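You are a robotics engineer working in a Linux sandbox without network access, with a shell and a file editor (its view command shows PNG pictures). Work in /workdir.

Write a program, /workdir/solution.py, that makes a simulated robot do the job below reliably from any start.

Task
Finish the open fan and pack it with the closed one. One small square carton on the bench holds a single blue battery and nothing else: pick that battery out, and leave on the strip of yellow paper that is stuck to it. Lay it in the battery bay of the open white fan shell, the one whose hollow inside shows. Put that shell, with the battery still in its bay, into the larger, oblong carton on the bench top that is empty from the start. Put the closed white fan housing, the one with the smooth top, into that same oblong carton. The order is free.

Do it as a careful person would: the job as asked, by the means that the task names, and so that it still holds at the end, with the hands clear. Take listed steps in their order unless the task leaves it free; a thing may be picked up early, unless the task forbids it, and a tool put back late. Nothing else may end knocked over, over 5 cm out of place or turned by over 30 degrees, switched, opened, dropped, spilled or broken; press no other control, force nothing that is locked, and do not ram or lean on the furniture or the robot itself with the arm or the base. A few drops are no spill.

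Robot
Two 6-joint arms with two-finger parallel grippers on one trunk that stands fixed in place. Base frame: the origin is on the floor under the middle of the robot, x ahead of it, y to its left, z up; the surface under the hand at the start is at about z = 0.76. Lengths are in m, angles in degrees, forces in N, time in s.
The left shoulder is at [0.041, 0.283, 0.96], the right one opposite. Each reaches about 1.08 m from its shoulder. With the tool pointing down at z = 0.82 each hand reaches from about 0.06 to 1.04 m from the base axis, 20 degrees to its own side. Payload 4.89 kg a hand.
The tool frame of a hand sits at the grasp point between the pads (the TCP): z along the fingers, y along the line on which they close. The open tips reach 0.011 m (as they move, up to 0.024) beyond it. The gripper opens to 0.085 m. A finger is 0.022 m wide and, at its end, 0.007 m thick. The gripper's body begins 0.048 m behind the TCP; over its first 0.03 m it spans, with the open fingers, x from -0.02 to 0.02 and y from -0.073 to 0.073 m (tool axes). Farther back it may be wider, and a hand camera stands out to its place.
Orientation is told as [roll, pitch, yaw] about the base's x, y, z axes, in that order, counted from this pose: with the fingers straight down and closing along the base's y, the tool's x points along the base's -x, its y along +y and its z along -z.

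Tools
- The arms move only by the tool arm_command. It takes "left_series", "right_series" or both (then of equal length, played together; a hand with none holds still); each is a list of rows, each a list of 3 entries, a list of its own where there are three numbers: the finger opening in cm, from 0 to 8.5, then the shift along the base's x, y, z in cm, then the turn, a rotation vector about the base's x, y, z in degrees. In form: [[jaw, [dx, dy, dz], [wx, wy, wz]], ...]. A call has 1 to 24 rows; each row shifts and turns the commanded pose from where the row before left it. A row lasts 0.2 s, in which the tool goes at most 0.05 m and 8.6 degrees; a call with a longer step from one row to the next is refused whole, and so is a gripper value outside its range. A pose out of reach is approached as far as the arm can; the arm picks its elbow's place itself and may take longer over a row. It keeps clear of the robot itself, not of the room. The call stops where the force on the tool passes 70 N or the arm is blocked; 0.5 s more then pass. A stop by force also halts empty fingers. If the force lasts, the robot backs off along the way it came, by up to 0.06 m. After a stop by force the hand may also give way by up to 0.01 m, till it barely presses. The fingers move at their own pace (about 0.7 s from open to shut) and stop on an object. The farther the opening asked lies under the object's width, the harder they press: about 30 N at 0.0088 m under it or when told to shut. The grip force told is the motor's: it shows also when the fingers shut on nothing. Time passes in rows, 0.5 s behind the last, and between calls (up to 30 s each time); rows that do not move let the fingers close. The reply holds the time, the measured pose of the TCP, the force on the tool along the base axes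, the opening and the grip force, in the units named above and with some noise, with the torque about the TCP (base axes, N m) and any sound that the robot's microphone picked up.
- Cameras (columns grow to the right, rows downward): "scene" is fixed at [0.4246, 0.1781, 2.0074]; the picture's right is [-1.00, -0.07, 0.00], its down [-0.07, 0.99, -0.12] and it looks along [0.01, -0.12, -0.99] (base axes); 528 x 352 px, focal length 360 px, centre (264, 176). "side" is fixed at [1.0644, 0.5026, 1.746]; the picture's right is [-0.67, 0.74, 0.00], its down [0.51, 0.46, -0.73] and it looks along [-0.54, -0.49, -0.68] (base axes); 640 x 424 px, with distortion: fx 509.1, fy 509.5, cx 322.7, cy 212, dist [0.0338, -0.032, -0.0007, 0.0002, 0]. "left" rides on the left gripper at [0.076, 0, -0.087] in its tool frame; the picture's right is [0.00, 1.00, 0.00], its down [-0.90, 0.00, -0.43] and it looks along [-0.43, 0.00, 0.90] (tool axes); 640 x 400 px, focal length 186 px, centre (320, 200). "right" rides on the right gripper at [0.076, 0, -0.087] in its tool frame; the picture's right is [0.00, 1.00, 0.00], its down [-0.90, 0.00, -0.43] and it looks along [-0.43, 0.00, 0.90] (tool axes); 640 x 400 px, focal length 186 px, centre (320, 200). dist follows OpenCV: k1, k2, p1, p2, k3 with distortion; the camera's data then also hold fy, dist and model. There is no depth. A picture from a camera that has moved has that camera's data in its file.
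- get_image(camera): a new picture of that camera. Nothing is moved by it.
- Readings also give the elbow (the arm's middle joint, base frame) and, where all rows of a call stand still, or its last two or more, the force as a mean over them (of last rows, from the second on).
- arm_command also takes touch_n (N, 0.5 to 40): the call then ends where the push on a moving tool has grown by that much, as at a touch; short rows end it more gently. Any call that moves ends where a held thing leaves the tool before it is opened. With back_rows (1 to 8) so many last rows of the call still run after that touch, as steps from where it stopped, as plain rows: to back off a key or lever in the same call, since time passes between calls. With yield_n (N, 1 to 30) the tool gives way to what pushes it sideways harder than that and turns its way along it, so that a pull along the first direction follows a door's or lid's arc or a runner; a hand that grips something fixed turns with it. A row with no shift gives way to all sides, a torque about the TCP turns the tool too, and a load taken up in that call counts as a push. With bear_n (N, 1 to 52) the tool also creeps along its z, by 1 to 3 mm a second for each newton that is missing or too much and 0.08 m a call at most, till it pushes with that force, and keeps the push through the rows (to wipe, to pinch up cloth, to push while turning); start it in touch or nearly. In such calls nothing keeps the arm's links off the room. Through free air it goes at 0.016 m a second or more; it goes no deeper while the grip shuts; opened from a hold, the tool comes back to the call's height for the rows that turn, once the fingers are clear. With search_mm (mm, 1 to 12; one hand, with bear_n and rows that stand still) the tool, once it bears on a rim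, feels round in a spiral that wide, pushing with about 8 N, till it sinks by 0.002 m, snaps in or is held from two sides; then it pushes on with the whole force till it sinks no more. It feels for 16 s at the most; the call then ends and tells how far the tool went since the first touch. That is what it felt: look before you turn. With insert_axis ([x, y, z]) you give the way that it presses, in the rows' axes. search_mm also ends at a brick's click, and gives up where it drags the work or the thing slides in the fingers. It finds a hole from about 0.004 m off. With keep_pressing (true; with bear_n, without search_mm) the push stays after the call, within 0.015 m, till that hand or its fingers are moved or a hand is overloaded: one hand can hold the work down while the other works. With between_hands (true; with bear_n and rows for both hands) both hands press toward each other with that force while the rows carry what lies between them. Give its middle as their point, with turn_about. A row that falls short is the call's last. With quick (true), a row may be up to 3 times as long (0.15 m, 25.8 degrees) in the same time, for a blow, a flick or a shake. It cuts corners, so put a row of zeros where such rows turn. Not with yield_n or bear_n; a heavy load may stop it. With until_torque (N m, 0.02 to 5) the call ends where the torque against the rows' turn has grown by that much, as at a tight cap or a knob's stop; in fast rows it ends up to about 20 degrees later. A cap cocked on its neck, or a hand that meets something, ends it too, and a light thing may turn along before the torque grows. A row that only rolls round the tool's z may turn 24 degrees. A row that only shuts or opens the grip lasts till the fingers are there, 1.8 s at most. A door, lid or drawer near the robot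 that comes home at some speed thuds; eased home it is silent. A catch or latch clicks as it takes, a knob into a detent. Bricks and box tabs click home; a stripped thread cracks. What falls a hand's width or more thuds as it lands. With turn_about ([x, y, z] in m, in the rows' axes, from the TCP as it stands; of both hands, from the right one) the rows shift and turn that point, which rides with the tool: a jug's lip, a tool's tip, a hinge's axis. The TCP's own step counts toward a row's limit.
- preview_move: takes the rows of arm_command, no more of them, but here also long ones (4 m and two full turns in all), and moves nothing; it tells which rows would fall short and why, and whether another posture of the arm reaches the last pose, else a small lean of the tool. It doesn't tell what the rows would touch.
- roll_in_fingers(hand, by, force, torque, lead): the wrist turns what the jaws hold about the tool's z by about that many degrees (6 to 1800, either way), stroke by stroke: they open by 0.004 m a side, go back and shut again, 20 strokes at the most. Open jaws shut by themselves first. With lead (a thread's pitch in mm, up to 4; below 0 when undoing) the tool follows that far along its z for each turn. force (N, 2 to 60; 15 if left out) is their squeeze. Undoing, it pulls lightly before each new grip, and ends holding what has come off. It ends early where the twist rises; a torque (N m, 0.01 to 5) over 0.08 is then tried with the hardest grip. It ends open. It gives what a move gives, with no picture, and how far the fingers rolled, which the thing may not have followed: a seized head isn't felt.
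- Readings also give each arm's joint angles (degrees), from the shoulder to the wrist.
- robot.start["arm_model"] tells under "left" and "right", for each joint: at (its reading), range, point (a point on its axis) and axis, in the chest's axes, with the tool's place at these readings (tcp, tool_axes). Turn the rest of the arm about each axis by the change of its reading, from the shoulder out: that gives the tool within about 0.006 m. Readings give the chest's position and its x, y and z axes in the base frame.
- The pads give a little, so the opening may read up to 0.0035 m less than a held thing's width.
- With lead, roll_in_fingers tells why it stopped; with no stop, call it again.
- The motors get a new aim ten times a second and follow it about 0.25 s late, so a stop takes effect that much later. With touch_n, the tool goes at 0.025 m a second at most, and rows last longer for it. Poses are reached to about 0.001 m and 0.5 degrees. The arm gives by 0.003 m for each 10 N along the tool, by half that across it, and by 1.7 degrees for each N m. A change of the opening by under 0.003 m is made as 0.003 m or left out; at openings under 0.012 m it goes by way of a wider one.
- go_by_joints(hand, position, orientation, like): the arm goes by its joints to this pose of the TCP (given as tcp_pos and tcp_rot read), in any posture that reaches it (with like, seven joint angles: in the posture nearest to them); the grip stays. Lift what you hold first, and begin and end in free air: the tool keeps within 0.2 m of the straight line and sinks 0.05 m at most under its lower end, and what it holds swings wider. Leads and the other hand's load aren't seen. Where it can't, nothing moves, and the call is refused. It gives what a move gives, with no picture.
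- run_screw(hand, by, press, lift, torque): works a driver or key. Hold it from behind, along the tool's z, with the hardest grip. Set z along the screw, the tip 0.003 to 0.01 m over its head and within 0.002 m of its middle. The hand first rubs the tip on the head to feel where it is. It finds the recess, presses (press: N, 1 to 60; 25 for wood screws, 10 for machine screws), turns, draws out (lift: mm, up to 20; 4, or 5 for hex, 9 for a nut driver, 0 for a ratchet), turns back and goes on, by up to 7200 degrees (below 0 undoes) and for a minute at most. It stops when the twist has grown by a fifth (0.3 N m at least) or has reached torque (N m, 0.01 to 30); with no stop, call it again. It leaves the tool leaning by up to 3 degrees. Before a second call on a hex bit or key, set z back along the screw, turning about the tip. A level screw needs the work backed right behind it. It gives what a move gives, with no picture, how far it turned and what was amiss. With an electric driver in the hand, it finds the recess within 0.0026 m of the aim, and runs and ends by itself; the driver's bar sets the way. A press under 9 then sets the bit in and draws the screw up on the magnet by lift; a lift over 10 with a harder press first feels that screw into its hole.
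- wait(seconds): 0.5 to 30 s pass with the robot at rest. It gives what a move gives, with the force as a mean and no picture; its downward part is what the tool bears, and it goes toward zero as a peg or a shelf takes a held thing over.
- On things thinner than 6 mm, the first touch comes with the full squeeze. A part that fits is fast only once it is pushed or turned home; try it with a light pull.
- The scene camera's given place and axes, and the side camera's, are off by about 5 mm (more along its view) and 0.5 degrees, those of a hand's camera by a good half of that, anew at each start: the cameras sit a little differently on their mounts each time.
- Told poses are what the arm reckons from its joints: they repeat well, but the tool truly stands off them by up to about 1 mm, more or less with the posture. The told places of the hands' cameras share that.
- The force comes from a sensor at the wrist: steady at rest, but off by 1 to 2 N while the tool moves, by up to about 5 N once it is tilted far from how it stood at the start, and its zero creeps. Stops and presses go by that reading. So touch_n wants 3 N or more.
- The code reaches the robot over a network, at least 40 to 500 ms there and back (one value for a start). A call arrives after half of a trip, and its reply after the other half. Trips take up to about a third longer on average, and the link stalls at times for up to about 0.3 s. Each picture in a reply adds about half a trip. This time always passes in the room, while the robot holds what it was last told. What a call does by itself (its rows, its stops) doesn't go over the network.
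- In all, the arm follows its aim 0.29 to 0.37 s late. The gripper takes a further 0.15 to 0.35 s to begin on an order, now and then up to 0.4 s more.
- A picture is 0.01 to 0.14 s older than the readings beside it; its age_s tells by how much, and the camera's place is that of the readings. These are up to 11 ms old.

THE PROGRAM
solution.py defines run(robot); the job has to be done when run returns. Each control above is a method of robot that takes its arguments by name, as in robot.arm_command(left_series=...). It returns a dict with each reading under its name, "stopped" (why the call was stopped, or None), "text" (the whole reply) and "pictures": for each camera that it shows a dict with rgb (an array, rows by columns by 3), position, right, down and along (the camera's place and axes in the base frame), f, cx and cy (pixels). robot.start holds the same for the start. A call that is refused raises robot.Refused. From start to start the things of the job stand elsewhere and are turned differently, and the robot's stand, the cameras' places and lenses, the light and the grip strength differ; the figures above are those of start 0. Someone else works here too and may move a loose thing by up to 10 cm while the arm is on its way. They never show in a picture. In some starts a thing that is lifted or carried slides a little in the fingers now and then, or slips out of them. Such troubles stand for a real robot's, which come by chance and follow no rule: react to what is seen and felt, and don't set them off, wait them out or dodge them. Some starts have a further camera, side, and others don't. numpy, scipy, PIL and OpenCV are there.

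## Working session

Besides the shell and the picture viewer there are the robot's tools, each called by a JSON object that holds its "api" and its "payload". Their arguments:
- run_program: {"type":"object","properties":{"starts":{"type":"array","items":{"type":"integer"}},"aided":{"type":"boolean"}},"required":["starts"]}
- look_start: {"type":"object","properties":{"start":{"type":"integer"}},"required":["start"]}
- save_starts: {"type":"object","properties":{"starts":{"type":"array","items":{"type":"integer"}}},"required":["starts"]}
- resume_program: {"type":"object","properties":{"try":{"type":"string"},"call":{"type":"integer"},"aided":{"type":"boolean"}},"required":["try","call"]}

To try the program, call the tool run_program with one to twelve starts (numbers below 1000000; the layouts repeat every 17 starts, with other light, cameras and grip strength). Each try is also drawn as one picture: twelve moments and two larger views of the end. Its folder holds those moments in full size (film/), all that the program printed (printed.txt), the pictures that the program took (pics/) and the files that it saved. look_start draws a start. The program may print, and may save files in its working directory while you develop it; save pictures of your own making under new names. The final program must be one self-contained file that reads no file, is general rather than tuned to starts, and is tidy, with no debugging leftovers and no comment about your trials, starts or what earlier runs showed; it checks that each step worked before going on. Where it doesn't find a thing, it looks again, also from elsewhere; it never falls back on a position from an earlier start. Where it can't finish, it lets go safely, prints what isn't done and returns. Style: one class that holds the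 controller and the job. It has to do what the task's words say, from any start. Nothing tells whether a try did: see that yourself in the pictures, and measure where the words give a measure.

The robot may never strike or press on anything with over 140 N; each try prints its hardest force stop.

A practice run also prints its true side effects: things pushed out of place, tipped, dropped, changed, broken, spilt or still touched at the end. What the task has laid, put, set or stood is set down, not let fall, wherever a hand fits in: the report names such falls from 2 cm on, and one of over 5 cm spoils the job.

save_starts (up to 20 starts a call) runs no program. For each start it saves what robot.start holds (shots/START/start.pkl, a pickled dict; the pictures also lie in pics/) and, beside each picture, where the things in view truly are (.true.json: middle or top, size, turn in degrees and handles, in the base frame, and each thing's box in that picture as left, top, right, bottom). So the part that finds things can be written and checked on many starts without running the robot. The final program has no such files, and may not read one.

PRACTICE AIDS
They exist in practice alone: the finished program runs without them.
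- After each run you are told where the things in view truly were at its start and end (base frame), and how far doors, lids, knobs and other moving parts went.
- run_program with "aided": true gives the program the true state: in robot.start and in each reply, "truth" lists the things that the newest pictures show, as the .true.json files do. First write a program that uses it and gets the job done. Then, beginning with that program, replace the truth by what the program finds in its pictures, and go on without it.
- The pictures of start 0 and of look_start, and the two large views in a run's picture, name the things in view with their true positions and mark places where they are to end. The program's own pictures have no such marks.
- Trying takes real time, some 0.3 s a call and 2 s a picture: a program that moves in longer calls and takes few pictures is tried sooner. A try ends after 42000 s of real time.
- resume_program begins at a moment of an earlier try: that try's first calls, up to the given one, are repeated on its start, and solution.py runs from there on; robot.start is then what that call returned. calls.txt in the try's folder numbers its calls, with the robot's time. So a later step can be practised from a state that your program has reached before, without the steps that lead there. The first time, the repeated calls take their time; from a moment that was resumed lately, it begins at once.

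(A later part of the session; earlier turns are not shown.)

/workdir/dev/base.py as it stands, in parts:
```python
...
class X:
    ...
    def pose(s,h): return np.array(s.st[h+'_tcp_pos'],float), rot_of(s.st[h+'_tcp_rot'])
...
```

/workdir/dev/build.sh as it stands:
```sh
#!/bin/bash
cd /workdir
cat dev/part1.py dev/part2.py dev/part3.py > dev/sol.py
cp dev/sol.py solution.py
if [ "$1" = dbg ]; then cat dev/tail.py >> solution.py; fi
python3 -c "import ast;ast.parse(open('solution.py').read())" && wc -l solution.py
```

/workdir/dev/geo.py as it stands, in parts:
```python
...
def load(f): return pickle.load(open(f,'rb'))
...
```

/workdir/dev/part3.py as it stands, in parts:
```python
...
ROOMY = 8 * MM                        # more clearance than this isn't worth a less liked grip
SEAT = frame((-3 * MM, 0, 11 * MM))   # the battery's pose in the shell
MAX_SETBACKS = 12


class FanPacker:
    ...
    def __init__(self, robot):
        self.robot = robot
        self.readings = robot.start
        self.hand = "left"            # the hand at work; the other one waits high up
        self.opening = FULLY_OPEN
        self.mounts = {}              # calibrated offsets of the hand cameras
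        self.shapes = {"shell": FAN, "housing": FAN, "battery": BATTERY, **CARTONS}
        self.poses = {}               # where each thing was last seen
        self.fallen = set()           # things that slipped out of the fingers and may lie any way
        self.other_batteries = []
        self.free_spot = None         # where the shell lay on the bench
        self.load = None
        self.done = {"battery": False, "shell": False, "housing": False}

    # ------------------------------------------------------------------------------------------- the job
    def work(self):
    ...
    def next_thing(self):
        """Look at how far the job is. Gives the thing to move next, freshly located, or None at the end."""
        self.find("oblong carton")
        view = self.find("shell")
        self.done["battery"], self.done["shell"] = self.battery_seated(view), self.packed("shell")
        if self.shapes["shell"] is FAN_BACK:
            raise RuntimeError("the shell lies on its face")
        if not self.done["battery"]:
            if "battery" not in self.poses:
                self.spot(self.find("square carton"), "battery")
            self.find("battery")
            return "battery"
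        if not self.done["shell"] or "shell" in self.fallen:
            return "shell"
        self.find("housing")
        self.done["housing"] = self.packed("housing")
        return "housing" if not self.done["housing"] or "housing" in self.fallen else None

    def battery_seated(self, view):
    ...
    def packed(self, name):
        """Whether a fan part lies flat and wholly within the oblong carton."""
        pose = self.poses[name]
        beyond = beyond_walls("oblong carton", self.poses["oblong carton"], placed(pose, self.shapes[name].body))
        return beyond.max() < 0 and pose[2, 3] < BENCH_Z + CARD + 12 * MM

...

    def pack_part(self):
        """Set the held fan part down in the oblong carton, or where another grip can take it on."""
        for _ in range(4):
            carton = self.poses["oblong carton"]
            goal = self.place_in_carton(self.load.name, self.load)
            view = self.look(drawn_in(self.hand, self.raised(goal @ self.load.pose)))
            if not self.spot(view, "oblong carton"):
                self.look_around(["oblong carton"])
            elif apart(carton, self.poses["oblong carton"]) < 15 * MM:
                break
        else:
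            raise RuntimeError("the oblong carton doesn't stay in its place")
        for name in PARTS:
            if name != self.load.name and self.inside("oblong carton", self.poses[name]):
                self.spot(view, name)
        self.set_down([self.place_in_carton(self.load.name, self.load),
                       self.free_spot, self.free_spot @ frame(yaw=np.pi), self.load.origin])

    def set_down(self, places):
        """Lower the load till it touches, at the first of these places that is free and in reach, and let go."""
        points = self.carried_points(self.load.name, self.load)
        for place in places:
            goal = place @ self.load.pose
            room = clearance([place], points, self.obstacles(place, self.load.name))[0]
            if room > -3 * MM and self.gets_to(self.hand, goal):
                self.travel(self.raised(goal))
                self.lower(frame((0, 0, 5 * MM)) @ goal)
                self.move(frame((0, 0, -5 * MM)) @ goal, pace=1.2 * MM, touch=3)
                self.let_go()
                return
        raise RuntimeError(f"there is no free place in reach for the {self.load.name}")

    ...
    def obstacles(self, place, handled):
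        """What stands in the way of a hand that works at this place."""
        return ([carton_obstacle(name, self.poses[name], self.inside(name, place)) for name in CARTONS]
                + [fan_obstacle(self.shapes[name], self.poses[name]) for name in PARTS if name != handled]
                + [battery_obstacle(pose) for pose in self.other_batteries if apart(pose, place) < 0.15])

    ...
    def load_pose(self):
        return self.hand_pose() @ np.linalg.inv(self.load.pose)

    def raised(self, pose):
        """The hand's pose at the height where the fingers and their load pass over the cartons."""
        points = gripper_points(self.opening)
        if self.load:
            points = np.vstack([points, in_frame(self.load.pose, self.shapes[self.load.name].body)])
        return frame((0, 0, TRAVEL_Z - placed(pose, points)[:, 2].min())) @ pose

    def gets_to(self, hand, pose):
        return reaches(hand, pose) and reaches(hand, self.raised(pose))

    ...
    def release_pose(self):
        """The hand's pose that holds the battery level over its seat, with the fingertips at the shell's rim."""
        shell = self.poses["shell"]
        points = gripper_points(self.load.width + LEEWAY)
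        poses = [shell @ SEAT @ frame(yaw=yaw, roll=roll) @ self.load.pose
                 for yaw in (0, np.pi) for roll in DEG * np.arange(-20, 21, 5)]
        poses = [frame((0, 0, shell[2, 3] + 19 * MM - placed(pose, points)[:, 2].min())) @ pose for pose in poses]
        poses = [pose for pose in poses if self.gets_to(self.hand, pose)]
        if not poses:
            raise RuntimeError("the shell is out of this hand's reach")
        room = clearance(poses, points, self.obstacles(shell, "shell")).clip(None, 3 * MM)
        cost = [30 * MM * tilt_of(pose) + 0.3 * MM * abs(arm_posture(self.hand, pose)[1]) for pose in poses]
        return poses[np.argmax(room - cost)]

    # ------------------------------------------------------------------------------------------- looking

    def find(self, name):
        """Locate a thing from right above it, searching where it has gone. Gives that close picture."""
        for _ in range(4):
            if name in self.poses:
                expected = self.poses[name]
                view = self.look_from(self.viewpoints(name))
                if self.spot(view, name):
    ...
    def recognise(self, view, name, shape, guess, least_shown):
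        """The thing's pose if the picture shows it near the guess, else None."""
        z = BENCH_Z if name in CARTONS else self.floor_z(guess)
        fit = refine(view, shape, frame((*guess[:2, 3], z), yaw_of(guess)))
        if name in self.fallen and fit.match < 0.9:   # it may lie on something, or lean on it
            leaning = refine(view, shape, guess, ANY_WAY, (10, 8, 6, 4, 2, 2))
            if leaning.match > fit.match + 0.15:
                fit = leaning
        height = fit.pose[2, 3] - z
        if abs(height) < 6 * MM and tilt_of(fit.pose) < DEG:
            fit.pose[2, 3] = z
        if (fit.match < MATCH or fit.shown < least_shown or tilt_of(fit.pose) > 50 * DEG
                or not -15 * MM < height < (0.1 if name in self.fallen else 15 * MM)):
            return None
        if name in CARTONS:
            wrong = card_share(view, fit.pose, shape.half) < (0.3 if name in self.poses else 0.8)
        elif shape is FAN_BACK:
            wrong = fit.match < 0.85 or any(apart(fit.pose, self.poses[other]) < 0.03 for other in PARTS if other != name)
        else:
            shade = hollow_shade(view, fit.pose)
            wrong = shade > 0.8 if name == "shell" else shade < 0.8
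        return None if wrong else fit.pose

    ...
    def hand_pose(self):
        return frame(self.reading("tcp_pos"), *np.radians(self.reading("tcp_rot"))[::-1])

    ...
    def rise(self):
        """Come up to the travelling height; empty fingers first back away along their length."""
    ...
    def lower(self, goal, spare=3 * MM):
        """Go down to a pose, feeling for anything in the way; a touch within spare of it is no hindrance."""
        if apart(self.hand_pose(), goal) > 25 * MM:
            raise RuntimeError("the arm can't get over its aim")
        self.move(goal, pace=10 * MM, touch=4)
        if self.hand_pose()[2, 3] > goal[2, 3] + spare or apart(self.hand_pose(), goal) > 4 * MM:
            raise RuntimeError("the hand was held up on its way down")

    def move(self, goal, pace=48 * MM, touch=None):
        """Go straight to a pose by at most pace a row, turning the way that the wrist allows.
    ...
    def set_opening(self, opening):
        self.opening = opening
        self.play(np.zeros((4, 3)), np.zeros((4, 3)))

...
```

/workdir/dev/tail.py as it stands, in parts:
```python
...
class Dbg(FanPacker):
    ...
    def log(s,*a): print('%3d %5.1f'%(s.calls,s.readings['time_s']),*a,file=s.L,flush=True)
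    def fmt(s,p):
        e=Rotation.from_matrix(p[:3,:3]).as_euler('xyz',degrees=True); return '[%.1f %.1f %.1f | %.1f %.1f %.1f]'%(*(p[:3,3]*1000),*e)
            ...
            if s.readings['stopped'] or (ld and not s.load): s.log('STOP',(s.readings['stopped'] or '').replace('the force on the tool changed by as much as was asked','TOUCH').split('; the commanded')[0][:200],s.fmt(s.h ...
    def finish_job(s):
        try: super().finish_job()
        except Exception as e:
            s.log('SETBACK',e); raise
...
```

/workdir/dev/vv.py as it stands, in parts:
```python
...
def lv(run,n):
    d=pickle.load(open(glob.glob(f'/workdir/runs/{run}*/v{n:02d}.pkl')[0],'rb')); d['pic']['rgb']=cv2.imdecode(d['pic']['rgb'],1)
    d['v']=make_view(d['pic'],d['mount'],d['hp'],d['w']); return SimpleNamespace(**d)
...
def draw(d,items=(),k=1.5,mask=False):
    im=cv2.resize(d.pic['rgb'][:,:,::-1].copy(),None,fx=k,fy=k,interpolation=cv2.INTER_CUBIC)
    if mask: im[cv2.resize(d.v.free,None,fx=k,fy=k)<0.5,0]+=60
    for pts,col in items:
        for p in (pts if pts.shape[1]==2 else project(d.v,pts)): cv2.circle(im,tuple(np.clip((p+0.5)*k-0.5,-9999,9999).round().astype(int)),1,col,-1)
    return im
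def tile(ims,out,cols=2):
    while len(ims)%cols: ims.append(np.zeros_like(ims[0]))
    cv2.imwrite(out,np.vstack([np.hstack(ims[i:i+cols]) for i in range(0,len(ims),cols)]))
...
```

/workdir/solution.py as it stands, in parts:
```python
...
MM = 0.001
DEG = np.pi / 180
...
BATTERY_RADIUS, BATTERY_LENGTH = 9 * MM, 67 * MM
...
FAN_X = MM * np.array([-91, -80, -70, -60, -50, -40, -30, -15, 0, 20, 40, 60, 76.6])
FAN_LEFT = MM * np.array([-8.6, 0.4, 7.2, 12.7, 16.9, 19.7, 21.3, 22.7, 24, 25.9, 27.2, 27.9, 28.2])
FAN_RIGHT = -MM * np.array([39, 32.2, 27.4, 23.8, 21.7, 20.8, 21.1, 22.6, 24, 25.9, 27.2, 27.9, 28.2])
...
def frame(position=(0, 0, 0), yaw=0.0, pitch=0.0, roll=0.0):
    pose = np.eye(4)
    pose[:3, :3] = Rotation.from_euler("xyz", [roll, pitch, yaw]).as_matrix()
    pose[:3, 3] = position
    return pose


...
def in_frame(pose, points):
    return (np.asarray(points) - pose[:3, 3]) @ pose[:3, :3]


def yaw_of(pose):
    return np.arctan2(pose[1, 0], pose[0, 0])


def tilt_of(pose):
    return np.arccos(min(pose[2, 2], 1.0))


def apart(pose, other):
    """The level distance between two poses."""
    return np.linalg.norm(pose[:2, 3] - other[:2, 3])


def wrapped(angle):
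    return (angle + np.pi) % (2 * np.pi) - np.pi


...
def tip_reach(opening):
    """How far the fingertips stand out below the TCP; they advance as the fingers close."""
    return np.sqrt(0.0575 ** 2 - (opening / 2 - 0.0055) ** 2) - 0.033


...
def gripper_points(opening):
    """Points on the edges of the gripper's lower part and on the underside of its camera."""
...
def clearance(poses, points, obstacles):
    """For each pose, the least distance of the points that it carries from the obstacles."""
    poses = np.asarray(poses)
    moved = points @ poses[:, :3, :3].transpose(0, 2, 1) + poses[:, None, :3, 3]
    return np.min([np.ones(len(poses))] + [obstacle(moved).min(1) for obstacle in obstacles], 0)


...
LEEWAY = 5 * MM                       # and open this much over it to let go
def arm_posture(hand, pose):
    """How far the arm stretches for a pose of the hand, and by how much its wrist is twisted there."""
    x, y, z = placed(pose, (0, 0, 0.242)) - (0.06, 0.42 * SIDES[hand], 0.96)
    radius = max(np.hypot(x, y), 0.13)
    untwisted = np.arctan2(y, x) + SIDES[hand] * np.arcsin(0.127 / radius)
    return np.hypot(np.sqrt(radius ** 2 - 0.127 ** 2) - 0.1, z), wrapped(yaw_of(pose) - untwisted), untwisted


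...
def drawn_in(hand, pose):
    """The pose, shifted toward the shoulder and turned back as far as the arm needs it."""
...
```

View /workdir/dev/t1.png

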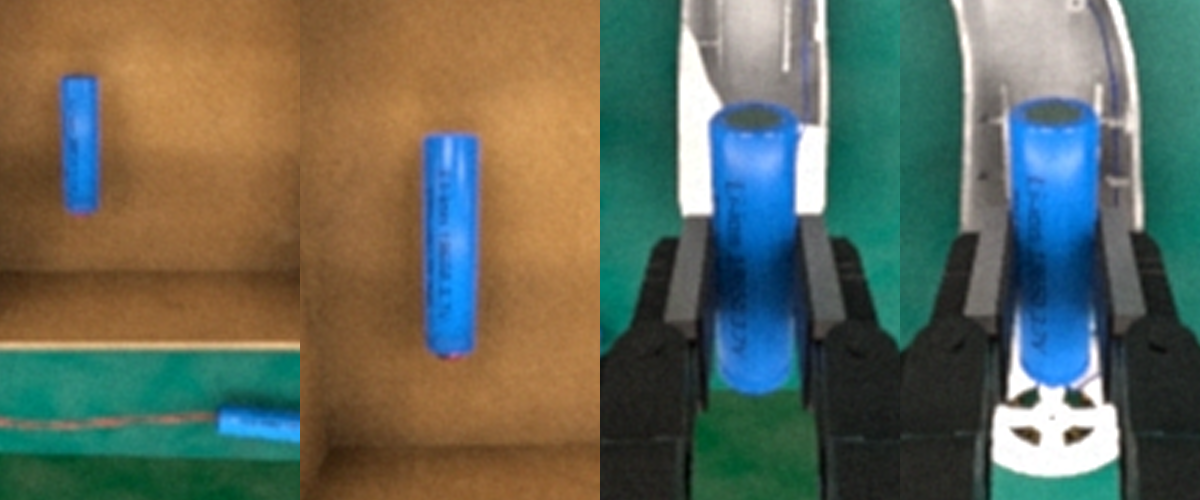

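```bash
cd /workdir/dev && python3 - <<'E'
s=open('part3.py').read()
s=s.replace('''SEAT = frame((-3 * MM, 0, 11 * MM))   # the battery's pose in the shell
''','''SEAT = frame((-2.5 * MM, 0, 11 * MM))  # the battery's pose in the shell
''')
s=s.replace('''        self.load = None
        self.done = {''','''        self.load = None
        self.pushes = 0
        self.done = {''')
s=s.replace('''        view = self.find("shell")
        self.done["battery"], self.done["shell"] = self.battery_seated(view), self.packed("shell")
''','''        self.done["battery"] = self.battery_seated(self.find("shell"))
        while self.done["battery"] and self.push_battery_home():
            self.done["battery"] = self.battery_seated(self.find("shell"))
        self.done["shell"] = self.packed("shell")
''')
s=s.replace('''    def pack_part(self):''','''    def push_battery_home(self):
        """Push a battery that sticks out behind its bay forward with shut fingers. Tells whether it did."""
        shell = self.poses["shell"]
        along = in_frame(shell, self.poses["battery"][:3, 3])[0]
        if along > SEAT[0, 3] - 3 * MM or self.pushes >= MAX_PUSHES:
            return False
        gap = 3 * MM
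        x = along - BATTERY_LENGTH / 2 - gap - 11 * MM
        tips = (x, np.interp(x, FAN_X, (FAN_LEFT + FAN_RIGHT) / 2), 16 * MM)
        poses = [shell @ frame(tips, yaw, pitch, roll) @ frame((0, 0, tip_reach(0)))
                 for yaw in (0, np.pi) for pitch in DEG * np.array([0, -5, 5]) for roll in DEG * np.arange(-10, 11, 5)]
        start = self.roomiest_pose(poses, 0, shell)
        if start is None:
            return False
        self.pushes += 1
        self.set_opening(0)
        self.travel(self.raised(start))
        self.lower(frame((0, 0, 20 * MM)) @ start)
        self.lower(start, spare=2 * MM)
        self.move(frame(shell[:3, 0] * (SEAT[0, 3] - along + gap)) @ start, pace=2 * MM, touch=4)
        self.rise()
        return True

    def pack_part(self):''')
s=s.replace('''                self.lower(frame((0, 0, 5 * MM)) @ goal)
                self.move(frame((0, 0, -5 * MM)) @ goal, pace=1.2 * MM, touch=3)
''','''                self.lower(frame((0, 0, 8 * MM)) @ goal)
                self.move(frame((0, 0, -8 * MM)) @ goal, pace=1.2 * MM, touch=3)
''')
old=s[s.index('''        poses = [pose for pose in poses if self.gets_to(self.hand, pose)]'''):s.index('''    # ------------------------------------------------------------------------------------------- looking''')]
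new='''        pose = self.roomiest_pose(poses, self.load.width + LEEWAY, shell)
        if pose is None:
            raise RuntimeError("this hand can't get at the shell's bay")
        return pose

    def roomiest_pose(self, poses, opening, shell):
        """Of the hand's poses over the shell, one in reach that has room and leans little, or None."""
        poses = [pose for pose in poses if self.gets_to(self.hand, pose)]
        if not poses:
            return None
        room = clearance(poses, gripper_points(opening), self.obstacles(shell, "shell")).clip(None, 3 * MM)
        cost = [30 * MM * tilt_of(pose) + 0.3 * MM * abs(arm_posture(self.hand, pose)[1]) for pose in poses]
        best = np.argmax(room - cost)
        return poses[best] if room[best] > -3 * MM else None

'''
s=s.replace(old,new)
s=s.replace('''MAX_SETBACKS = 12
''','''MAX_SETBACKS, MAX_PUSHES = 12, 3
''')
s=s.replace('''        if abs(height) < 6 * MM and tilt_of(fit.pose) < DEG:
            fit.pose[2, 3] = z
''','''        if abs(height) < 6 * MM and tilt_of(fit.pose) < 6 * DEG:
            fit.pose = frame((*fit.pose[:2, 3], z), yaw_of(fit.pose))
''')
open('part3.py','w').write(s)
t=open('tail.py').read()
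t=t.replace('''    def finish_job(s):''','''    def push_battery_home(s):
        r=super().push_battery_home()
        if r: s.log('PUSHED')
        return r
    def roomiest_pose(s,poses,o,shell):
        p=super().roomiest_pose(poses,o,shell)
        if o==0: s.log('PUSHPOSE',*((s.fmt(np.linalg.inv(shell)@p),'room %.1f'%(1000*clearance([p],gripper_points(o),s.obstacles(shell,'shell'))[0])) if p is not None else ('none',)))
        return p
    def finish_job(s):''')
open('tail.py','w').write(t)
open('fault.py','w').write('''
# ---- dev fault injection
class Fault(Dbg):
    def __init__(s,robot):
        super().__init__(robot); s.rng=np.random.default_rng(int(robot.start['pictures']['scene']['rgb'].sum())%2**31); s.drops=dict(DROPS)
    def travel(s,goal):
        n=s.load.name if s.load else None
        if n and s.drops.get(n) and apart(s.hand_pose(),goal)>0.15:
            s.drops[n]-=1; s.rise(); a=s.hand_pose(); d=apart(a,goal); f=max(0.1,1-s.rng.uniform(*BACK)/d)
            p=goal.copy(); p[:3,3]=a[:3,3]+f*(goal[:3,3]-a[:3,3]); p=p@frame(yaw=(1-f)*wrapped(yaw_of(a)-yaw_of(goal)))
            s.move(drawn_in(s.hand,p),pace=35*MM); s.log('DROP',n,'%.0f mm before'%(1000*d*(1-f)),s.fmt(s.load_pose())); s.set_opening(s.load.width+12*MM)
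        super().travel(goal)
def run(robot):
    t=time.time(); d=Fault(robot); d.work(); d.log('END real %.0f'%(time.time()-t),*d.done.values())
''')
E
./build.sh dbg; cat fault.py >> ../solution.py; echo "DROPS={'housing':1}; BACK=(0.0,0.2)" >> ../solution.py
```

```text
1174 solution.py
```

{"api": "run_program", "payload": {"starts": [15,109,103,105,102,104], "aided": true}}

```text
start 15: the program ran to its end; ended at 252 s after 115 calls; force stops 0; side effects: shell belt was dropped, not set down; closed fan housing was let fall 5 cm into its place; picture: runs/013_start15/film.png
truly, at the start (base frame, m): taped coiled-lead battery middle [0.401, -0.24, 0.774], turned 0.0 degrees; battery bay top [0.42, -0.01, 0.762], turned 0.0 degrees; fan shell middle [0.427, -0.016, 0.773], turned 0.0 degrees; torn carton middle [0.356, 0.34, 0.797], turned -73.0 degrees; closed fan housing middle [0.828, -0.209, 0.771], turned -66.0 degrees; small carton middle [0.385, -0.205, 0.798], turned -88.0 degrees; battery lead middle [0.589, -0.269, 0.763]; battery middle [0.585, -0.12, 0.769], turned -96.0 degrees; fan wheel middle [0.497, -0.01, 0.772], turned to 0.0 degrees (shut 0.0, open 360.0)
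truly, at the end (base frame, m): taped coiled-lead battery middle [0.387, 0.364, 0.776], turned -43.0 degrees; battery bay top [0.389, 0.362, 0.766], turned -43.0 degrees; fan shell middle [0.39, 0.354, 0.777], turned -43.0 degrees; torn carton middle [0.356, 0.34, 0.797], turned -73.0 degrees; closed fan housing middle [0.375, 0.287, 0.793], turned 178.0 degrees
truly, parts that move: fan wheel turns from 0 (shut) to 360 (open) degrees: 0 at the start, -0.3 to 0.8 on the way, 0 at the end; fan wheel turns from 0 (shut) to 360 (open) degrees: 0 at the start, 0 to 0 on the way, 0 at the end; fan wheel turns from 0 (shut) to 360 (open) degrees: 0 at the start, 0 to 0 on the way, 0 at the end; fan wheel turns from 0 (shut) to 360 (open) degrees: 0.8 at the start, 0.8 to 0.8 on the way, 0.8 at the end; fan wheel turns from 0 (shut) to 360 (open) degrees: -0.9 at the start, -0.9 to -0.9 on the way, -0.9 at the end; fan wheel turns from 0 (shut) to 360 (open) degrees: -1.9 at the start, -1.9 to -1.9 on the way, -1.9 at the end; fan wheel turns from 0 (shut) to 360 (open) degrees: -25.6 at the start, -25.6 to -25.6 on the way, -25.6 at the end
Setback: the housing slipped out of the fingers.
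Setback: the hand was held up on its way down.
Setback: no hand can get at the housing.
Setback: no hand can get at the housing.
Setback: no hand can get at the housing.
Not done: the housing isn't in the oblong carton.

start 109: the program ran to its end; ended at 402 s after 159 calls; force stops 0; side effects: shell belt is still touched; shell belt was dropped, not set down; closed fan housing was let fall 7 cm into its place; picture: runs/013_start109/film.png
truly, at the start (base frame, m): taped coiled-lead battery middle [0.401, -0.29, 0.774], turned 0.0 degrees; battery bay top [0.42, -0.06, 0.762], turned 0.0 degrees; fan shell middle [0.427, -0.066, 0.773], turned 0.0 degrees; torn carton middle [0.346, 0.169, 0.797], turned -17.0 degrees; closed fan housing middle [0.804, -0.647, 0.772], turned -44.0 degrees; battery lead middle [0.589, -0.319, 0.763]; small carton middle [0.385, -0.255, 0.798], turned -88.0 degrees; release sheet middle [0.44, -0.553, 0.76], its own corners [[0.392, -0.45, 0.76], [0.351, -0.625, 0.761], [0.488, -0.656, 0.762], [0.528, -0.481, 0.76]], 100% lying open; battery middle [0.491, -0.593, 0.769], turned -5.0 degrees; battery middle [0.585, -0.17, 0.769], turned -96.0 degrees; battery lead middle [0.584, -0.587, 0.762]; battery middle [0.494, -0.622, 0.769], turned 6.0 degrees; fan wheel middle [0.497, -0.06, 0.772], turned to 0.0 degrees (shut 0.0, open 360.0); battery lead middle [0.545, -0.683, 0.762]
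truly, at the end (base frame, m): taped coiled-lead battery middle [0.346, 0.206, 0.776], turned 12.0 degrees; battery bay top [0.346, 0.208, 0.766], turned 12.0 degrees; fan shell middle [0.354, 0.204, 0.777], turned 12.0 degrees; torn carton middle [0.346, 0.169, 0.797], turned -17.0 degrees; closed fan housing middle [0.235, -0.078, 0.793], turned -161.0 degrees
truly, parts that move: fan wheel turns from 0 (shut) to 360 (open) degrees: 0 at the start, -0.3 to 3.5 on the way, 1.5 at the end; fan wheel turns from 0 (shut) to 360 (open) degrees: 1.4 at the start, 1.4 to 1.4 on the way, 1.4 at the end; fan wheel turns from 0 (shut) to 360 (open) degrees: -0.3 at the start, -0.3 to -0.3 on the way, -0.3 at the end; fan wheel turns from 0 (shut) to 360 (open) degrees: 1 at the start, 1 to 1 on the way, 1 at the end; fan wheel turns from 0 (shut) to 360 (open) degrees: 1.3 at the start, 1.3 to 1.3 on the way, 1.3 at the end; fan wheel turns from 0 (shut) to 360 (open) degrees: -0.3 at the start, -0.3 to -0.3 on the way, -0.3 at the end; fan wheel turns from 0 (shut) to 360 (open) degrees: 1.3 at the start, 1.3 to 1.3 on the way, 1.3 at the end; fan wheel turns from 0 (shut) to 360 (open) degrees: 0.6 at the start, 0.6 to 0.6 on the way, 0.6 at the end
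Setback: the housing slipped out of the fingers.
Setback: the housing slipped out of the fingers.
Setback: the oblong carton doesn't stay in its place.
Setback: the hand was held up on its way down.
Setback: the hand was held up on its way down.
Not done: the housing isn't in the oblong carton.

start 103: the program ran to its end; ended at 176 s after 94 calls; force stops 0; side effects: none; picture: runs/013_start103/film.png
truly, at the start (base frame, m): taped coiled-lead battery middle [0.401, -0.24, 0.774], turned 0.0 degrees; battery bay top [0.42, -0.01, 0.762], turned 0.0 degrees; fan shell middle [0.427, -0.016, 0.773], turned 0.0 degrees; torn carton middle [0.486, 0.206, 0.797], turned -173.0 degrees; closed fan housing middle [0.688, -0.148, 0.772], turned 57.0 degrees; small carton middle [0.385, -0.205, 0.798], turned -88.0 degrees; battery lead middle [0.589, -0.269, 0.763]; battery middle [0.585, -0.12, 0.769], turned -96.0 degrees; fan wheel middle [0.497, -0.01, 0.772], turned to 0.0 degrees (shut 0.0, open 360.0); release sheet middle [0.44, -0.503, 0.76], its own corners [[0.392, -0.4, 0.76], [0.351, -0.575, 0.761], [0.488, -0.606, 0.762], [0.528, -0.431, 0.76]], 100% lying open; battery middle [0.491, -0.543, 0.769], turned -5.0 degrees
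truly, at the end (base frame, m): taped coiled-lead battery middle [0.469, 0.245, 0.776], turned 36.0 degrees; battery bay top [0.471, 0.243, 0.766], turned 36.0 degrees; fan shell middle [0.48, 0.243, 0.777], turned 36.0 degrees; torn carton middle [0.486, 0.206, 0.797], turned -173.0 degrees; closed fan housing middle [0.492, 0.17, 0.777], turned -144.0 degrees
truly, parts that move: fan wheel turns from 0 (shut) to 360 (open) degrees: 0 at the start, 0 to 0 on the way, 0 at the end; fan wheel turns from 0 (shut) to 360 (open) degrees: 0 at the start, 0 to 0 on the way, 0 at the end; fan wheel turns from 0 (shut) to 360 (open) degrees: -0 at the start, -0 to -0 on the way, -0 at the end; fan wheel turns from 0 (shut) to 360 (open) degrees: 0 at the start, 0 to 0 on the way, 0 at the end; fan wheel turns from 0 (shut) to 360 (open) degrees: -0.1 at the start, -0.1 to -0.1 on the way, -0.1 at the end; fan wheel turns from 0 (shut) to 360 (open) degrees: -0.1 at the start, -0.1 to -0.1 on the way, -0.1 at the end; fan wheel turns from 0 (shut) to 360 (open) degrees: -0.1 at the start, -0.1 to -0.1 on the way, -0.1 at the end; fan wheel turns from 0 (shut) to 360 (open) degrees: -0.1 at the start, -0.1 to -0.1 on the way, -0.1 at the end
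Setback: the housing slipped out of the fingers.
Done: the fan is finished and packed.

start 105: the program ran to its end; ended at 200 s after 94 calls; force stops 0; side effects: shell belt was dropped, not set down; closed fan housing was let fall 10 cm into its place; picture: runs/013_start105/film.png
truly, at the start (base frame, m): taped coiled-lead battery middle [0.401, -0.24, 0.774], turned 0.0 degrees; battery bay top [0.42, -0.01, 0.762], turned 0.0 degrees; fan shell middle [0.427, -0.016, 0.773], turned 0.0 degrees; torn carton middle [0.451, 0.159, 0.797], turned -97.0 degrees; closed fan housing middle [0.684, -0.137, 0.772], turned -133.0 degrees; battery lead middle [0.589, -0.269, 0.763]; battery lead middle [0.584, -0.537, 0.762]; battery middle [0.491, -0.543, 0.769], turned -5.0 degrees; fan wheel middle [0.497, -0.01, 0.772], turned to 0.0 degrees (shut 0.0, open 360.0); battery middle [0.494, -0.572, 0.769], turned 6.0 degrees; release sheet middle [0.44, -0.503, 0.76], its own corners [[0.392, -0.4, 0.76], [0.351, -0.575, 0.761], [0.488, -0.606, 0.762], [0.528, -0.431, 0.76]], 100% lying open; fan wheel middle [0.641, -0.192, 0.772], turned to -0.0 degrees (shut 0.0, open 360.0); battery lead middle [0.545, -0.633, 0.762]; battery middle [0.585, -0.12, 0.769], turned -96.0 degrees; small carton middle [0.385, -0.205, 0.798], turned -88.0 degrees
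truly, at the end (base frame, m): taped coiled-lead battery middle [0.512, 0.24, 0.776], turned -65.0 degrees; battery bay top [0.514, 0.239, 0.766], turned -67.0 degrees; fan shell middle [0.512, 0.23, 0.777], turned -67.0 degrees; torn carton middle [0.474, 0.232, 0.797], turned -97.0 degrees; closed fan housing middle [0.525, 0.099, 0.773], turned 171.0 degrees
truly, parts that move: fan wheel turns from 0 (shut) to 360 (open) degrees: 0 at the start, 0 to 0 on the way, -0 at the end; fan wheel turns from 0 (shut) to 360 (open) degrees: -0 at the start, -0 to 0.2 on the way, 0.2 at the end; fan wheel turns from 0 (shut) to 360 (open) degrees: -0 at the start, -0 to 0.7 on the way, 0.7 at the end; fan wheel turns from 0 (shut) to 360 (open) degrees: 0.1 at the start, 0.1 to 0.1 on the way, 0.1 at the end; fan wheel turns from 0 (shut) to 360 (open) degrees: 0.1 at the start, 0.1 to 0.1 on the way, 0.1 at the end; fan wheel turns from 0 (shut) to 360 (open) degrees: 0.7 at the start, 0.7 to 0.7 on the way, 0.7 at the end; fan wheel turns from 0 (shut) to 360 (open) degrees: 0.7 at the start, 0.7 to 0.7 on the way, 0.7 at the end; fan wheel turns from 0 (shut) to 360 (open) degrees: 0.2 at the start, 0.2 to 0.2 on the way, 0.2 at the end
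Setback: the housing slipped out of the fingers.
Setback: no hand can get at the housing.
Setback: no hand can get at the housing.
Setback: no hand can get at the housing.
Setback: no hand can get at the housing.
Not done: the housing isn't in the oblong carton.

start 102: the program ran to its end; ended at 213 s after 99 calls; force stops 0; side effects: shell belt was dropped, not set down; closed fan housing was let fall 8 cm into its place; picture: runs/013_start102/film.png
truly, at the start (base frame, m): taped coiled-lead battery middle [0.401, -0.24, 0.774], turned 0.0 degrees; battery bay top [0.42, -0.01, 0.762], turned 0.0 degrees; fan shell middle [0.427, -0.016, 0.773], turned 0.0 degrees; torn carton middle [0.368, 0.321, 0.797], turned 114.0 degrees; closed fan housing middle [0.867, -0.276, 0.771], turned -73.0 degrees; small carton middle [0.385, -0.205, 0.798], turned -88.0 degrees; battery lead middle [0.589, -0.269, 0.763]; battery middle [0.585, -0.12, 0.769], turned -96.0 degrees; fan wheel middle [0.497, -0.01, 0.772], turned to 0.0 degrees (shut 0.0, open 360.0)
truly, at the end (base frame, m): taped coiled-lead battery middle [0.396, 0.346, 0.776], turned -36.0 degrees; battery bay top [0.398, 0.347, 0.766], turned -36.0 degrees; fan shell middle [0.4, 0.339, 0.777], turned -36.0 degrees; torn carton middle [0.368, 0.321, 0.797], turned 114.0 degrees; closed fan housing middle [0.334, 0.304, 0.777], turned 143.0 degrees
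truly, parts that move: fan wheel turns from 0 (shut) to 360 (open) degrees: 0 at the start, 0 to 1 on the way, 0.1 at the end; fan wheel turns from 0 (shut) to 360 (open) degrees: -0.8 at the start, -0.8 to -0.8 on the way, -0.8 at the end; fan wheel turns from 0 (shut) to 360 (open) degrees: 0.9 at the start, 0.9 to 1 on the way, 1 at the end; fan wheel turns from 0 (shut) to 360 (open) degrees: -1.7 at the start, -1.7 to -1.7 on the way, -1.7 at the end; fan wheel turns from 0 (shut) to 360 (open) degrees: 2.5 at the start, 2.5 to 2.5 on the way, 2.5 at the end; fan wheel turns from 0 (shut) to 360 (open) degrees: 2.2 at the start, 2.2 to 2.2 on the way, 2.2 at the end; fan wheel turns from 0 (shut) to 360 (open) degrees: 2.2 at the start, 2.2 to 2.2 on the way, 2.2 at the end; fan wheel turns from 0 (shut) to 360 (open) degrees: 2.3 at the start, 2.3 to 2.3 on the way, 2.3 at the end
Setback: the housing slipped out of the fingers.
Done: the fan is finished and packed.

start 104: the program ran to its end; ended at 212 s after 97 calls; force stops 0; side effects: none; picture: runs/013_start104/film.png
truly, at the start (base frame, m): taped coiled-lead battery middle [0.402, -0.24, 0.774], turned 0.0 degrees; battery bay top [0.421, -0.01, 0.762], turned 0.0 degrees; fan shell middle [0.428, -0.016, 0.773], turned 0.0 degrees; torn carton middle [0.425, 0.295, 0.797], turned 142.0 degrees; closed fan housing middle [0.695, -0.521, 0.772], turned -116.0 degrees; battery lead middle [0.589, -0.269, 0.763]; small carton middle [0.385, -0.205, 0.798], turned -88.0 degrees; fan wheel middle [0.497, -0.01, 0.772], turned to 0.0 degrees (shut 0.0, open 360.0); battery middle [0.585, -0.12, 0.769], turned -96.0 degrees; release sheet middle [0.44, -0.503, 0.76], its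 own corners [[0.392, -0.4, 0.76], [0.352, -0.575, 0.761], [0.488, -0.606, 0.762], [0.528, -0.431, 0.76]], 100% lying open; battery middle [0.491, -0.543, 0.769], turned -5.0 degrees; battery lead middle [0.584, -0.537, 0.762]; battery middle [0.494, -0.572, 0.769], turned 6.0 degrees
truly, at the end (base frame, m): taped coiled-lead battery middle [0.438, 0.331, 0.776], turned -7.0 degrees; battery bay top [0.439, 0.332, 0.766], turned -8.0 degrees; fan shell middle [0.445, 0.326, 0.777], turned -8.0 degrees; torn carton middle [0.425, 0.295, 0.797], turned 142.0 degrees; closed fan housing middle [0.405, 0.266, 0.777], turned 172.0 degrees
truly, parts that move: fan wheel turns from 0 (shut) to 360 (open) degrees: 0 at the start, 0 to 0.8 on the way, 0.8 at the end; fan wheel turns from 0 (shut) to 360 (open) degrees: 0 at the start, 0 to 0 on the way, 0 at the end; fan wheel turns from 0 (shut) to 360 (open) degrees: 0 at the start, 0 to 0 on the way, 0 at the end; fan wheel turns from 0 (shut) to 360 (open) degrees: 1.6 at the start, 1.6 to 1.6 on the way, 1.6 at the end; fan wheel turns from 0 (shut) to 360 (open) degrees: 0.3 at the start, 0.3 to 0.3 on the way, 0.3 at the end; fan wheel turns from 0 (shut) to 360 (open) degrees: 2 at the start, 2 to 2 on the way, 2 at the end; fan wheel turns from 0 (shut) to 360 (open) degrees: 2.1 at the start, 2.1 to 2.1 on the way, 2.1 at the end; fan wheel turns from 0 (shut) to 360 (open) degrees: 2.1 at the start, 2.1 to 2.1 on the way, 2.1 at the end
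Setback: the housing slipped out of the fingers.
Done: the fan is finished and packed.
```

```bash
cd /workdir; grep -h -A4 "PUSHPOSE" runs/013_start15/log.txt | cut -c1-130 | head -8;  for s in 15 109 105; do echo == $s; sed -n '/DROP/,$p' runs/013_start$s/log.txt | grep -v "spot oblong.*ERR\|seated\|LOOK.*\]$" | cut -c1-165 | awk '!seen[substr($0,11,40)]++' | head -34; done
```

```text
 56 108.8 PUSHPOSE [-56.5 -4.4 40.2 | 0.0 0.0 180.0] room 5.4
 57 111.4 JAW 0.0 -> 0.0 18.2N [358.3 390.5 889.7 | 0.0 0.2 136.8] [-0.1, 0.1, -0.3]
 63 122.1 PUSHED
 65 123.9 LOOK 18 right [358.2 391.4 889.2 | 0.0 -0.1 136.7]
 65 123.9    spot shell [387.0 363.8 764.0 | 0.0 0.0 -43.3] ERR(-2.0 -0.6 0.0 -0.3) tilt 0
== 15
 76 156.2 DROP housing 108 mm before [398.2 246.6 863.3 | -0.1 -0.2 159.0]
 77 158.1 STOP  [388.8 250.1 890.0 | 0.1 0.3 159.0] [-0.2, -0.3, -0.2] 0.0636 0.0
 77 158.1 SETBACK the housing slipped out of the fingers
 82 170.8    spot shell [387.2 364.1 764.0 | 0.0 0.0 -43.2] ERR(-2.0 -0.3 0.0 -0.2) tilt 0
 85 178.6    spot housing [379.8 275.2 785.0 | 29.1 -1.5 179.9] ERR(1.7 5.9 5.0 1.9) tilt 13
 87 182.4    spot housing [381.8 284.3 781.1 | -9.0 8.6 177.5] ERR(-0.0 -3.3 1.1 -0.5) tilt 13
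 87 182.4 GRIP housing right [58.1 -2.4 29.5 | 7.0 24.0 -0.0] open 65 w 55.8 room -4.6
 90 191.7 SETBACK the hand was held up on its way down
 95 204.0    spot shell [387.3 364.1 764.0 | 0.0 0.0 -43.2] ERR(-2.0 -0.2 0.0 -0.2) tilt 0
 98 211.3    spot housing [381.5 283.5 778.6 | -9.4 7.6 176.9] ERR(0.3 -2.4 -1.4 -1.1) tilt 13
 98 211.3 SETBACK no hand can get at the housing
102 219.5    spot shell [387.1 364.0 764.0 | 0.0 0.0 -43.2] ERR(-2.1 -0.4 0.0 -0.2) tilt 0
105 226.8    spot housing [381.7 283.6 779.3 | -9.1 7.6 177.0] ERR(0.1 -2.5 -0.7 -1.0) tilt 13
109 234.9    spot shell [387.2 364.0 764.0 | 0.0 0.0 -43.2] ERR(-2.0 -0.3 0.0 -0.2) tilt 0
112 242.3    spot housing [381.9 283.9 779.0 | -9.8 7.5 176.9] ERR(-0.1 -2.8 -1.0 -1.1) tilt 13
115 252.0 END real 316 True True False
== 109
 83 194.8 DROP housing 148 mm before [422.5 4.7 863.0 | -0.5 0.1 -158.3]
 84 197.0 STOP  [413.3 0.8 889.7 | -0.5 0.1 -158.3] [-0.2, -0.5, -0.3] 0.064 0.1
 84 197.0 SETBACK the housing slipped out of the fingers
 89 207.6    spot shell [348.0 208.8 764.0 | 0.0 0.0 12.2] ERR(2.0 0.3 0.0 0.2) tilt 0
 91 210.3    spot housing [414.6 2.6 760.0 | 0.0 0.0 -154.4] ERR(-2.0 0.2 0.0 -0.4) tilt 0
 91 210.3 GRIP housing right [58.1 -0.0 27.2 | 0.0 -24.0 180.0] open 76 w 55.8 room 8.5
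 94 217.0    spot housing [413.0 2.1 760.0 | 0.0 0.0 -154.5] ERR(-0.4 0.0 0.0 -0.5) tilt 0
 96 221.7 JAW 47.8 -> 55.1 19.5N [360.2 -22.2 786.8 | -0.0 -24.1 25.4] [-0.8, -0.1, 0.8]
100 233.1 LOOK 29 right [384.0 154.3 890.3 | 0.2 -23.9 -153.9] load [39.3 0.4 -44.0 | 0.2 -24.3 179.4]  ERR(4.7 -1.1 3.0 -0.3) tilt 0
100 233.1    spot oblong carton NO
103 243.9 LOOK 30 right [347.2 168.5 1100.6 | 0.2 0.0 0.5] load [37.1 -0.4 -47.4 | 0.4 -28.2 179.3]  ERR(7.6 -0.3 3.2 -0.1) tilt 28
106 254.6 LOOK 31 right [355.2 165.8 887.0 | 0.2 -28.3 -152.2] load [32.6 0.2 -48.6 | 0.2 -30.3 179.6]  ERR(6.0 -0.2 2.7 -0.4) tilt 2
109 265.2 LOOK 32 right [346.8 168.7 1100.5 | 0.1 0.2 0.3] load [32.2 -0.0 -49.9 | 0.5 -32.5 179.1]  ERR(9.0 -0.6 3.4 -0.5) tilt 33
112 276.0 LOOK 33 right [353.2 165.3 887.2 | -0.2 -32.5 -151.4] load [28.9 0.6 -49.4 | 0.2 -32.8 179.7]  ERR(7.0 -0.6 3.1 0.3) tilt 0
115 286.5 LOOK 34 right [347.1 168.6 1100.3 | -0.1 -0.2 -0.3] load [27.9 -0.3 -51.8 | 0.7 -36.0 178.9]  ERR(10.8 0.2 4.6 -1.5) tilt 36
118 297.4 LOOK 35 right [352.6 165.8 888.2 | -0.2 -35.7 -151.8] load [21.2 1.0 -51.9 | 0.1 -39.5 179.8]  ERR(9.7 -0.8 3.5 -0.0) tilt 4
122 309.3 LOOK 36 right [347.2 168.8 1099.3 | 0.2 0.0 0.0] load [22.0 -0.2 -54.3 | 0.2 -41.2 179.7]  ERR(11.7 -0.5 6.0 -0.1) tilt 42
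124 314.7 LOOK 37 right [459.7 -220.6 1099.7 | -0.4 -0.1 0.1] load [21.1 0.4 -53.8 | 0.4 -41.2 179.3]  ERR(12.0 -0.1 6.0 -0.9) tilt 42
124 314.7 SETBACK the oblong carton doesn't stay in its place
126 320.4 LOOK 38 right [347.3 143.5 889.7 | 0.4 -41.4 24.7] load [21.6 -0.8 -55.9 | 0.8 -41.3 178.8]  ERR(4.1 -0.4 3.1 -1.0) tilt 1
128 324.1 LOOK 39 right [348.7 167.9 1100.4 | 0.0 0.1 -0.1] load [21.8 -0.3 -54.8 | 0.8 -41.1 178.8]  ERR(11.5 -0.3 5.5 -1.3) tilt 42
130 329.5 LOOK 40 right [459.3 -219.7 1099.9 | -0.1 0.0 -0.1] load [21.9 -0.6 -54.5 | 0.7 -41.1 179.0]  ERR(11.7 -0.3 5.4 -1.2) tilt 42
132 335.4 LOOK 41 right [345.5 144.0 889.9 | 0.0 -41.4 25.5] load [21.0 -1.3 -55.7 | 0.8 -41.3 178.7]  ERR(4.7 0.3 3.1 -0.5) tilt 0
134 338.9 LOOK 42 right [348.8 167.8 1099.9 | 0.0 0.5 0.0] load [21.6 0.1 -54.1 | 0.5 -41.2 179.2]  ERR(11.9 -0.6 5.6 -0.8) tilt 42
136 344.6 LOOK 43 right [460.1 -220.1 1100.1 | 0.0 -0.3 0.1] load [10.1 -0.5 -44.6 | 1.3 -42.9 178.1]  ERR(20.4 0.9 16.5 -1.8) tilt 44
138 350.3 LOOK 44 right [349.5 143.1 888.5 | 0.1 -42.8 23.5] load [20.8 -1.6 -58.6 | 1.1 -43.2 178.4]  ERR(1.3 0.4 3.7 -1.6) tilt 2
140 353.9 LOOK 45 right [348.7 168.1 1101.0 | -0.4 0.0 0.0] load [20.1 -0.1 -56.6 | -0.2 -43.2 -179.8]  ERR(11.1 -0.3 5.4 -0.2) tilt 44
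142 359.5 LOOK 46 right [460.2 -219.2 1099.4 | 0.1 0.0 0.1] load [137.8 -4.3 -190.1 | 4.0 -47.0 174.4]  ERR(-107.1 3.2 -128.7 -5.4) tilt 44
146 368.0 LOOK 47 right [214.6 148.9 934.3 | 0.2 -38.3 -7.7] load [137.8 -4.3 -190.1 | 4.0 -47.0 174.4] SAME ERR(-171.0 2.6 -27.5 -3.4) tilt 6
146 368.0    spot shell NO
146 368.0 PLACE [33.1 -30.7 4.0 | 0.0 0.0 93.6] room -66.8 reach True goal [156.4 236.0 792.5 | -0.2 -47.1 -9.6]
148 376.5 STOP stopped in row 8 (right hand): TOUCH [190.3 -69.1 826.7 | -0.3 -47.0 3.7] [-0.2, 0.7, -2.9] 0.0548 18.9
148 376.5 SETBACK the hand was held up on its way down
151 380.6 LOOK 48 right [183.3 -6.9 891.8 | -0.2 -47.2 1.3] load [137.8 -4.3 -190.1 | 4.0 -47.0 174.4] SAME ERR(-178.4 3.1 13.7 -3.6) tilt 12
== 105
 66 134.0 DROP housing 178 mm before [540.7 82.4 863.5 | -0.2 -0.2 157.5]
 67 136.1 STOP  [531.6 86.0 890.2 | 0.2 0.2 -22.4] [0.7, -0.5, 0.4] 0.0648 0.1
 67 136.1 SETBACK the housing slipped out of the fingers
 71 143.2    spot shell [513.8 237.9 764.0 | 0.0 0.0 -66.9] ERR(0.3 -0.9 0.0 0.1) tilt 0
 74 150.4    spot housing [531.4 91.2 760.0 | 0.0 0.0 171.2] ERR(-0.6 1.0 0.0 0.2) tilt 0
 74 150.4 SETBACK no hand can get at the housing
 78 159.3    spot shell [514.0 237.9 764.0 | 0.0 0.0 -66.9] ERR(0.4 -0.8 0.0 0.1) tilt 0
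 80 165.1    spot housing [530.9 91.3 760.0 | 0.0 0.0 171.2] ERR(-0.2 1.0 0.0 0.2) tilt 0
 84 173.0    spot shell [514.0 238.1 764.0 | 0.0 0.0 -66.9] ERR(0.2 -0.8 0.0 0.1) tilt 0
 86 178.7    spot housing [531.3 91.1 760.0 | 0.0 0.0 171.2] ERR(-0.5 1.1 0.0 0.2) tilt 0
 90 186.5    spot shell [514.0 237.8 764.0 | 0.0 0.0 -66.9] ERR(0.5 -0.8 0.0 0.1) tilt 0
 92 192.2    spot housing [531.1 91.2 760.0 | 0.0 0.0 171.2] ERR(-0.3 1.1 0.0 0.2) tilt 0
 94 200.2 END real 266 True True False
```

```bash
cd /workdir/dev && python3 - <<'E'
from vv import *
def last(r): return max(int(p[-6:-4]) for p in glob.glob(f'/workdir/runs/{r}/v*.pkl'))
tile([draw(lv(r,n),k=0.9) for r,n in (('013_start15',last('013_start15')),('013_start105',last('013_start105')),('013_start109',29),('013_start109',30))],'t1.png',2)
E
```

```text
(no output)
```

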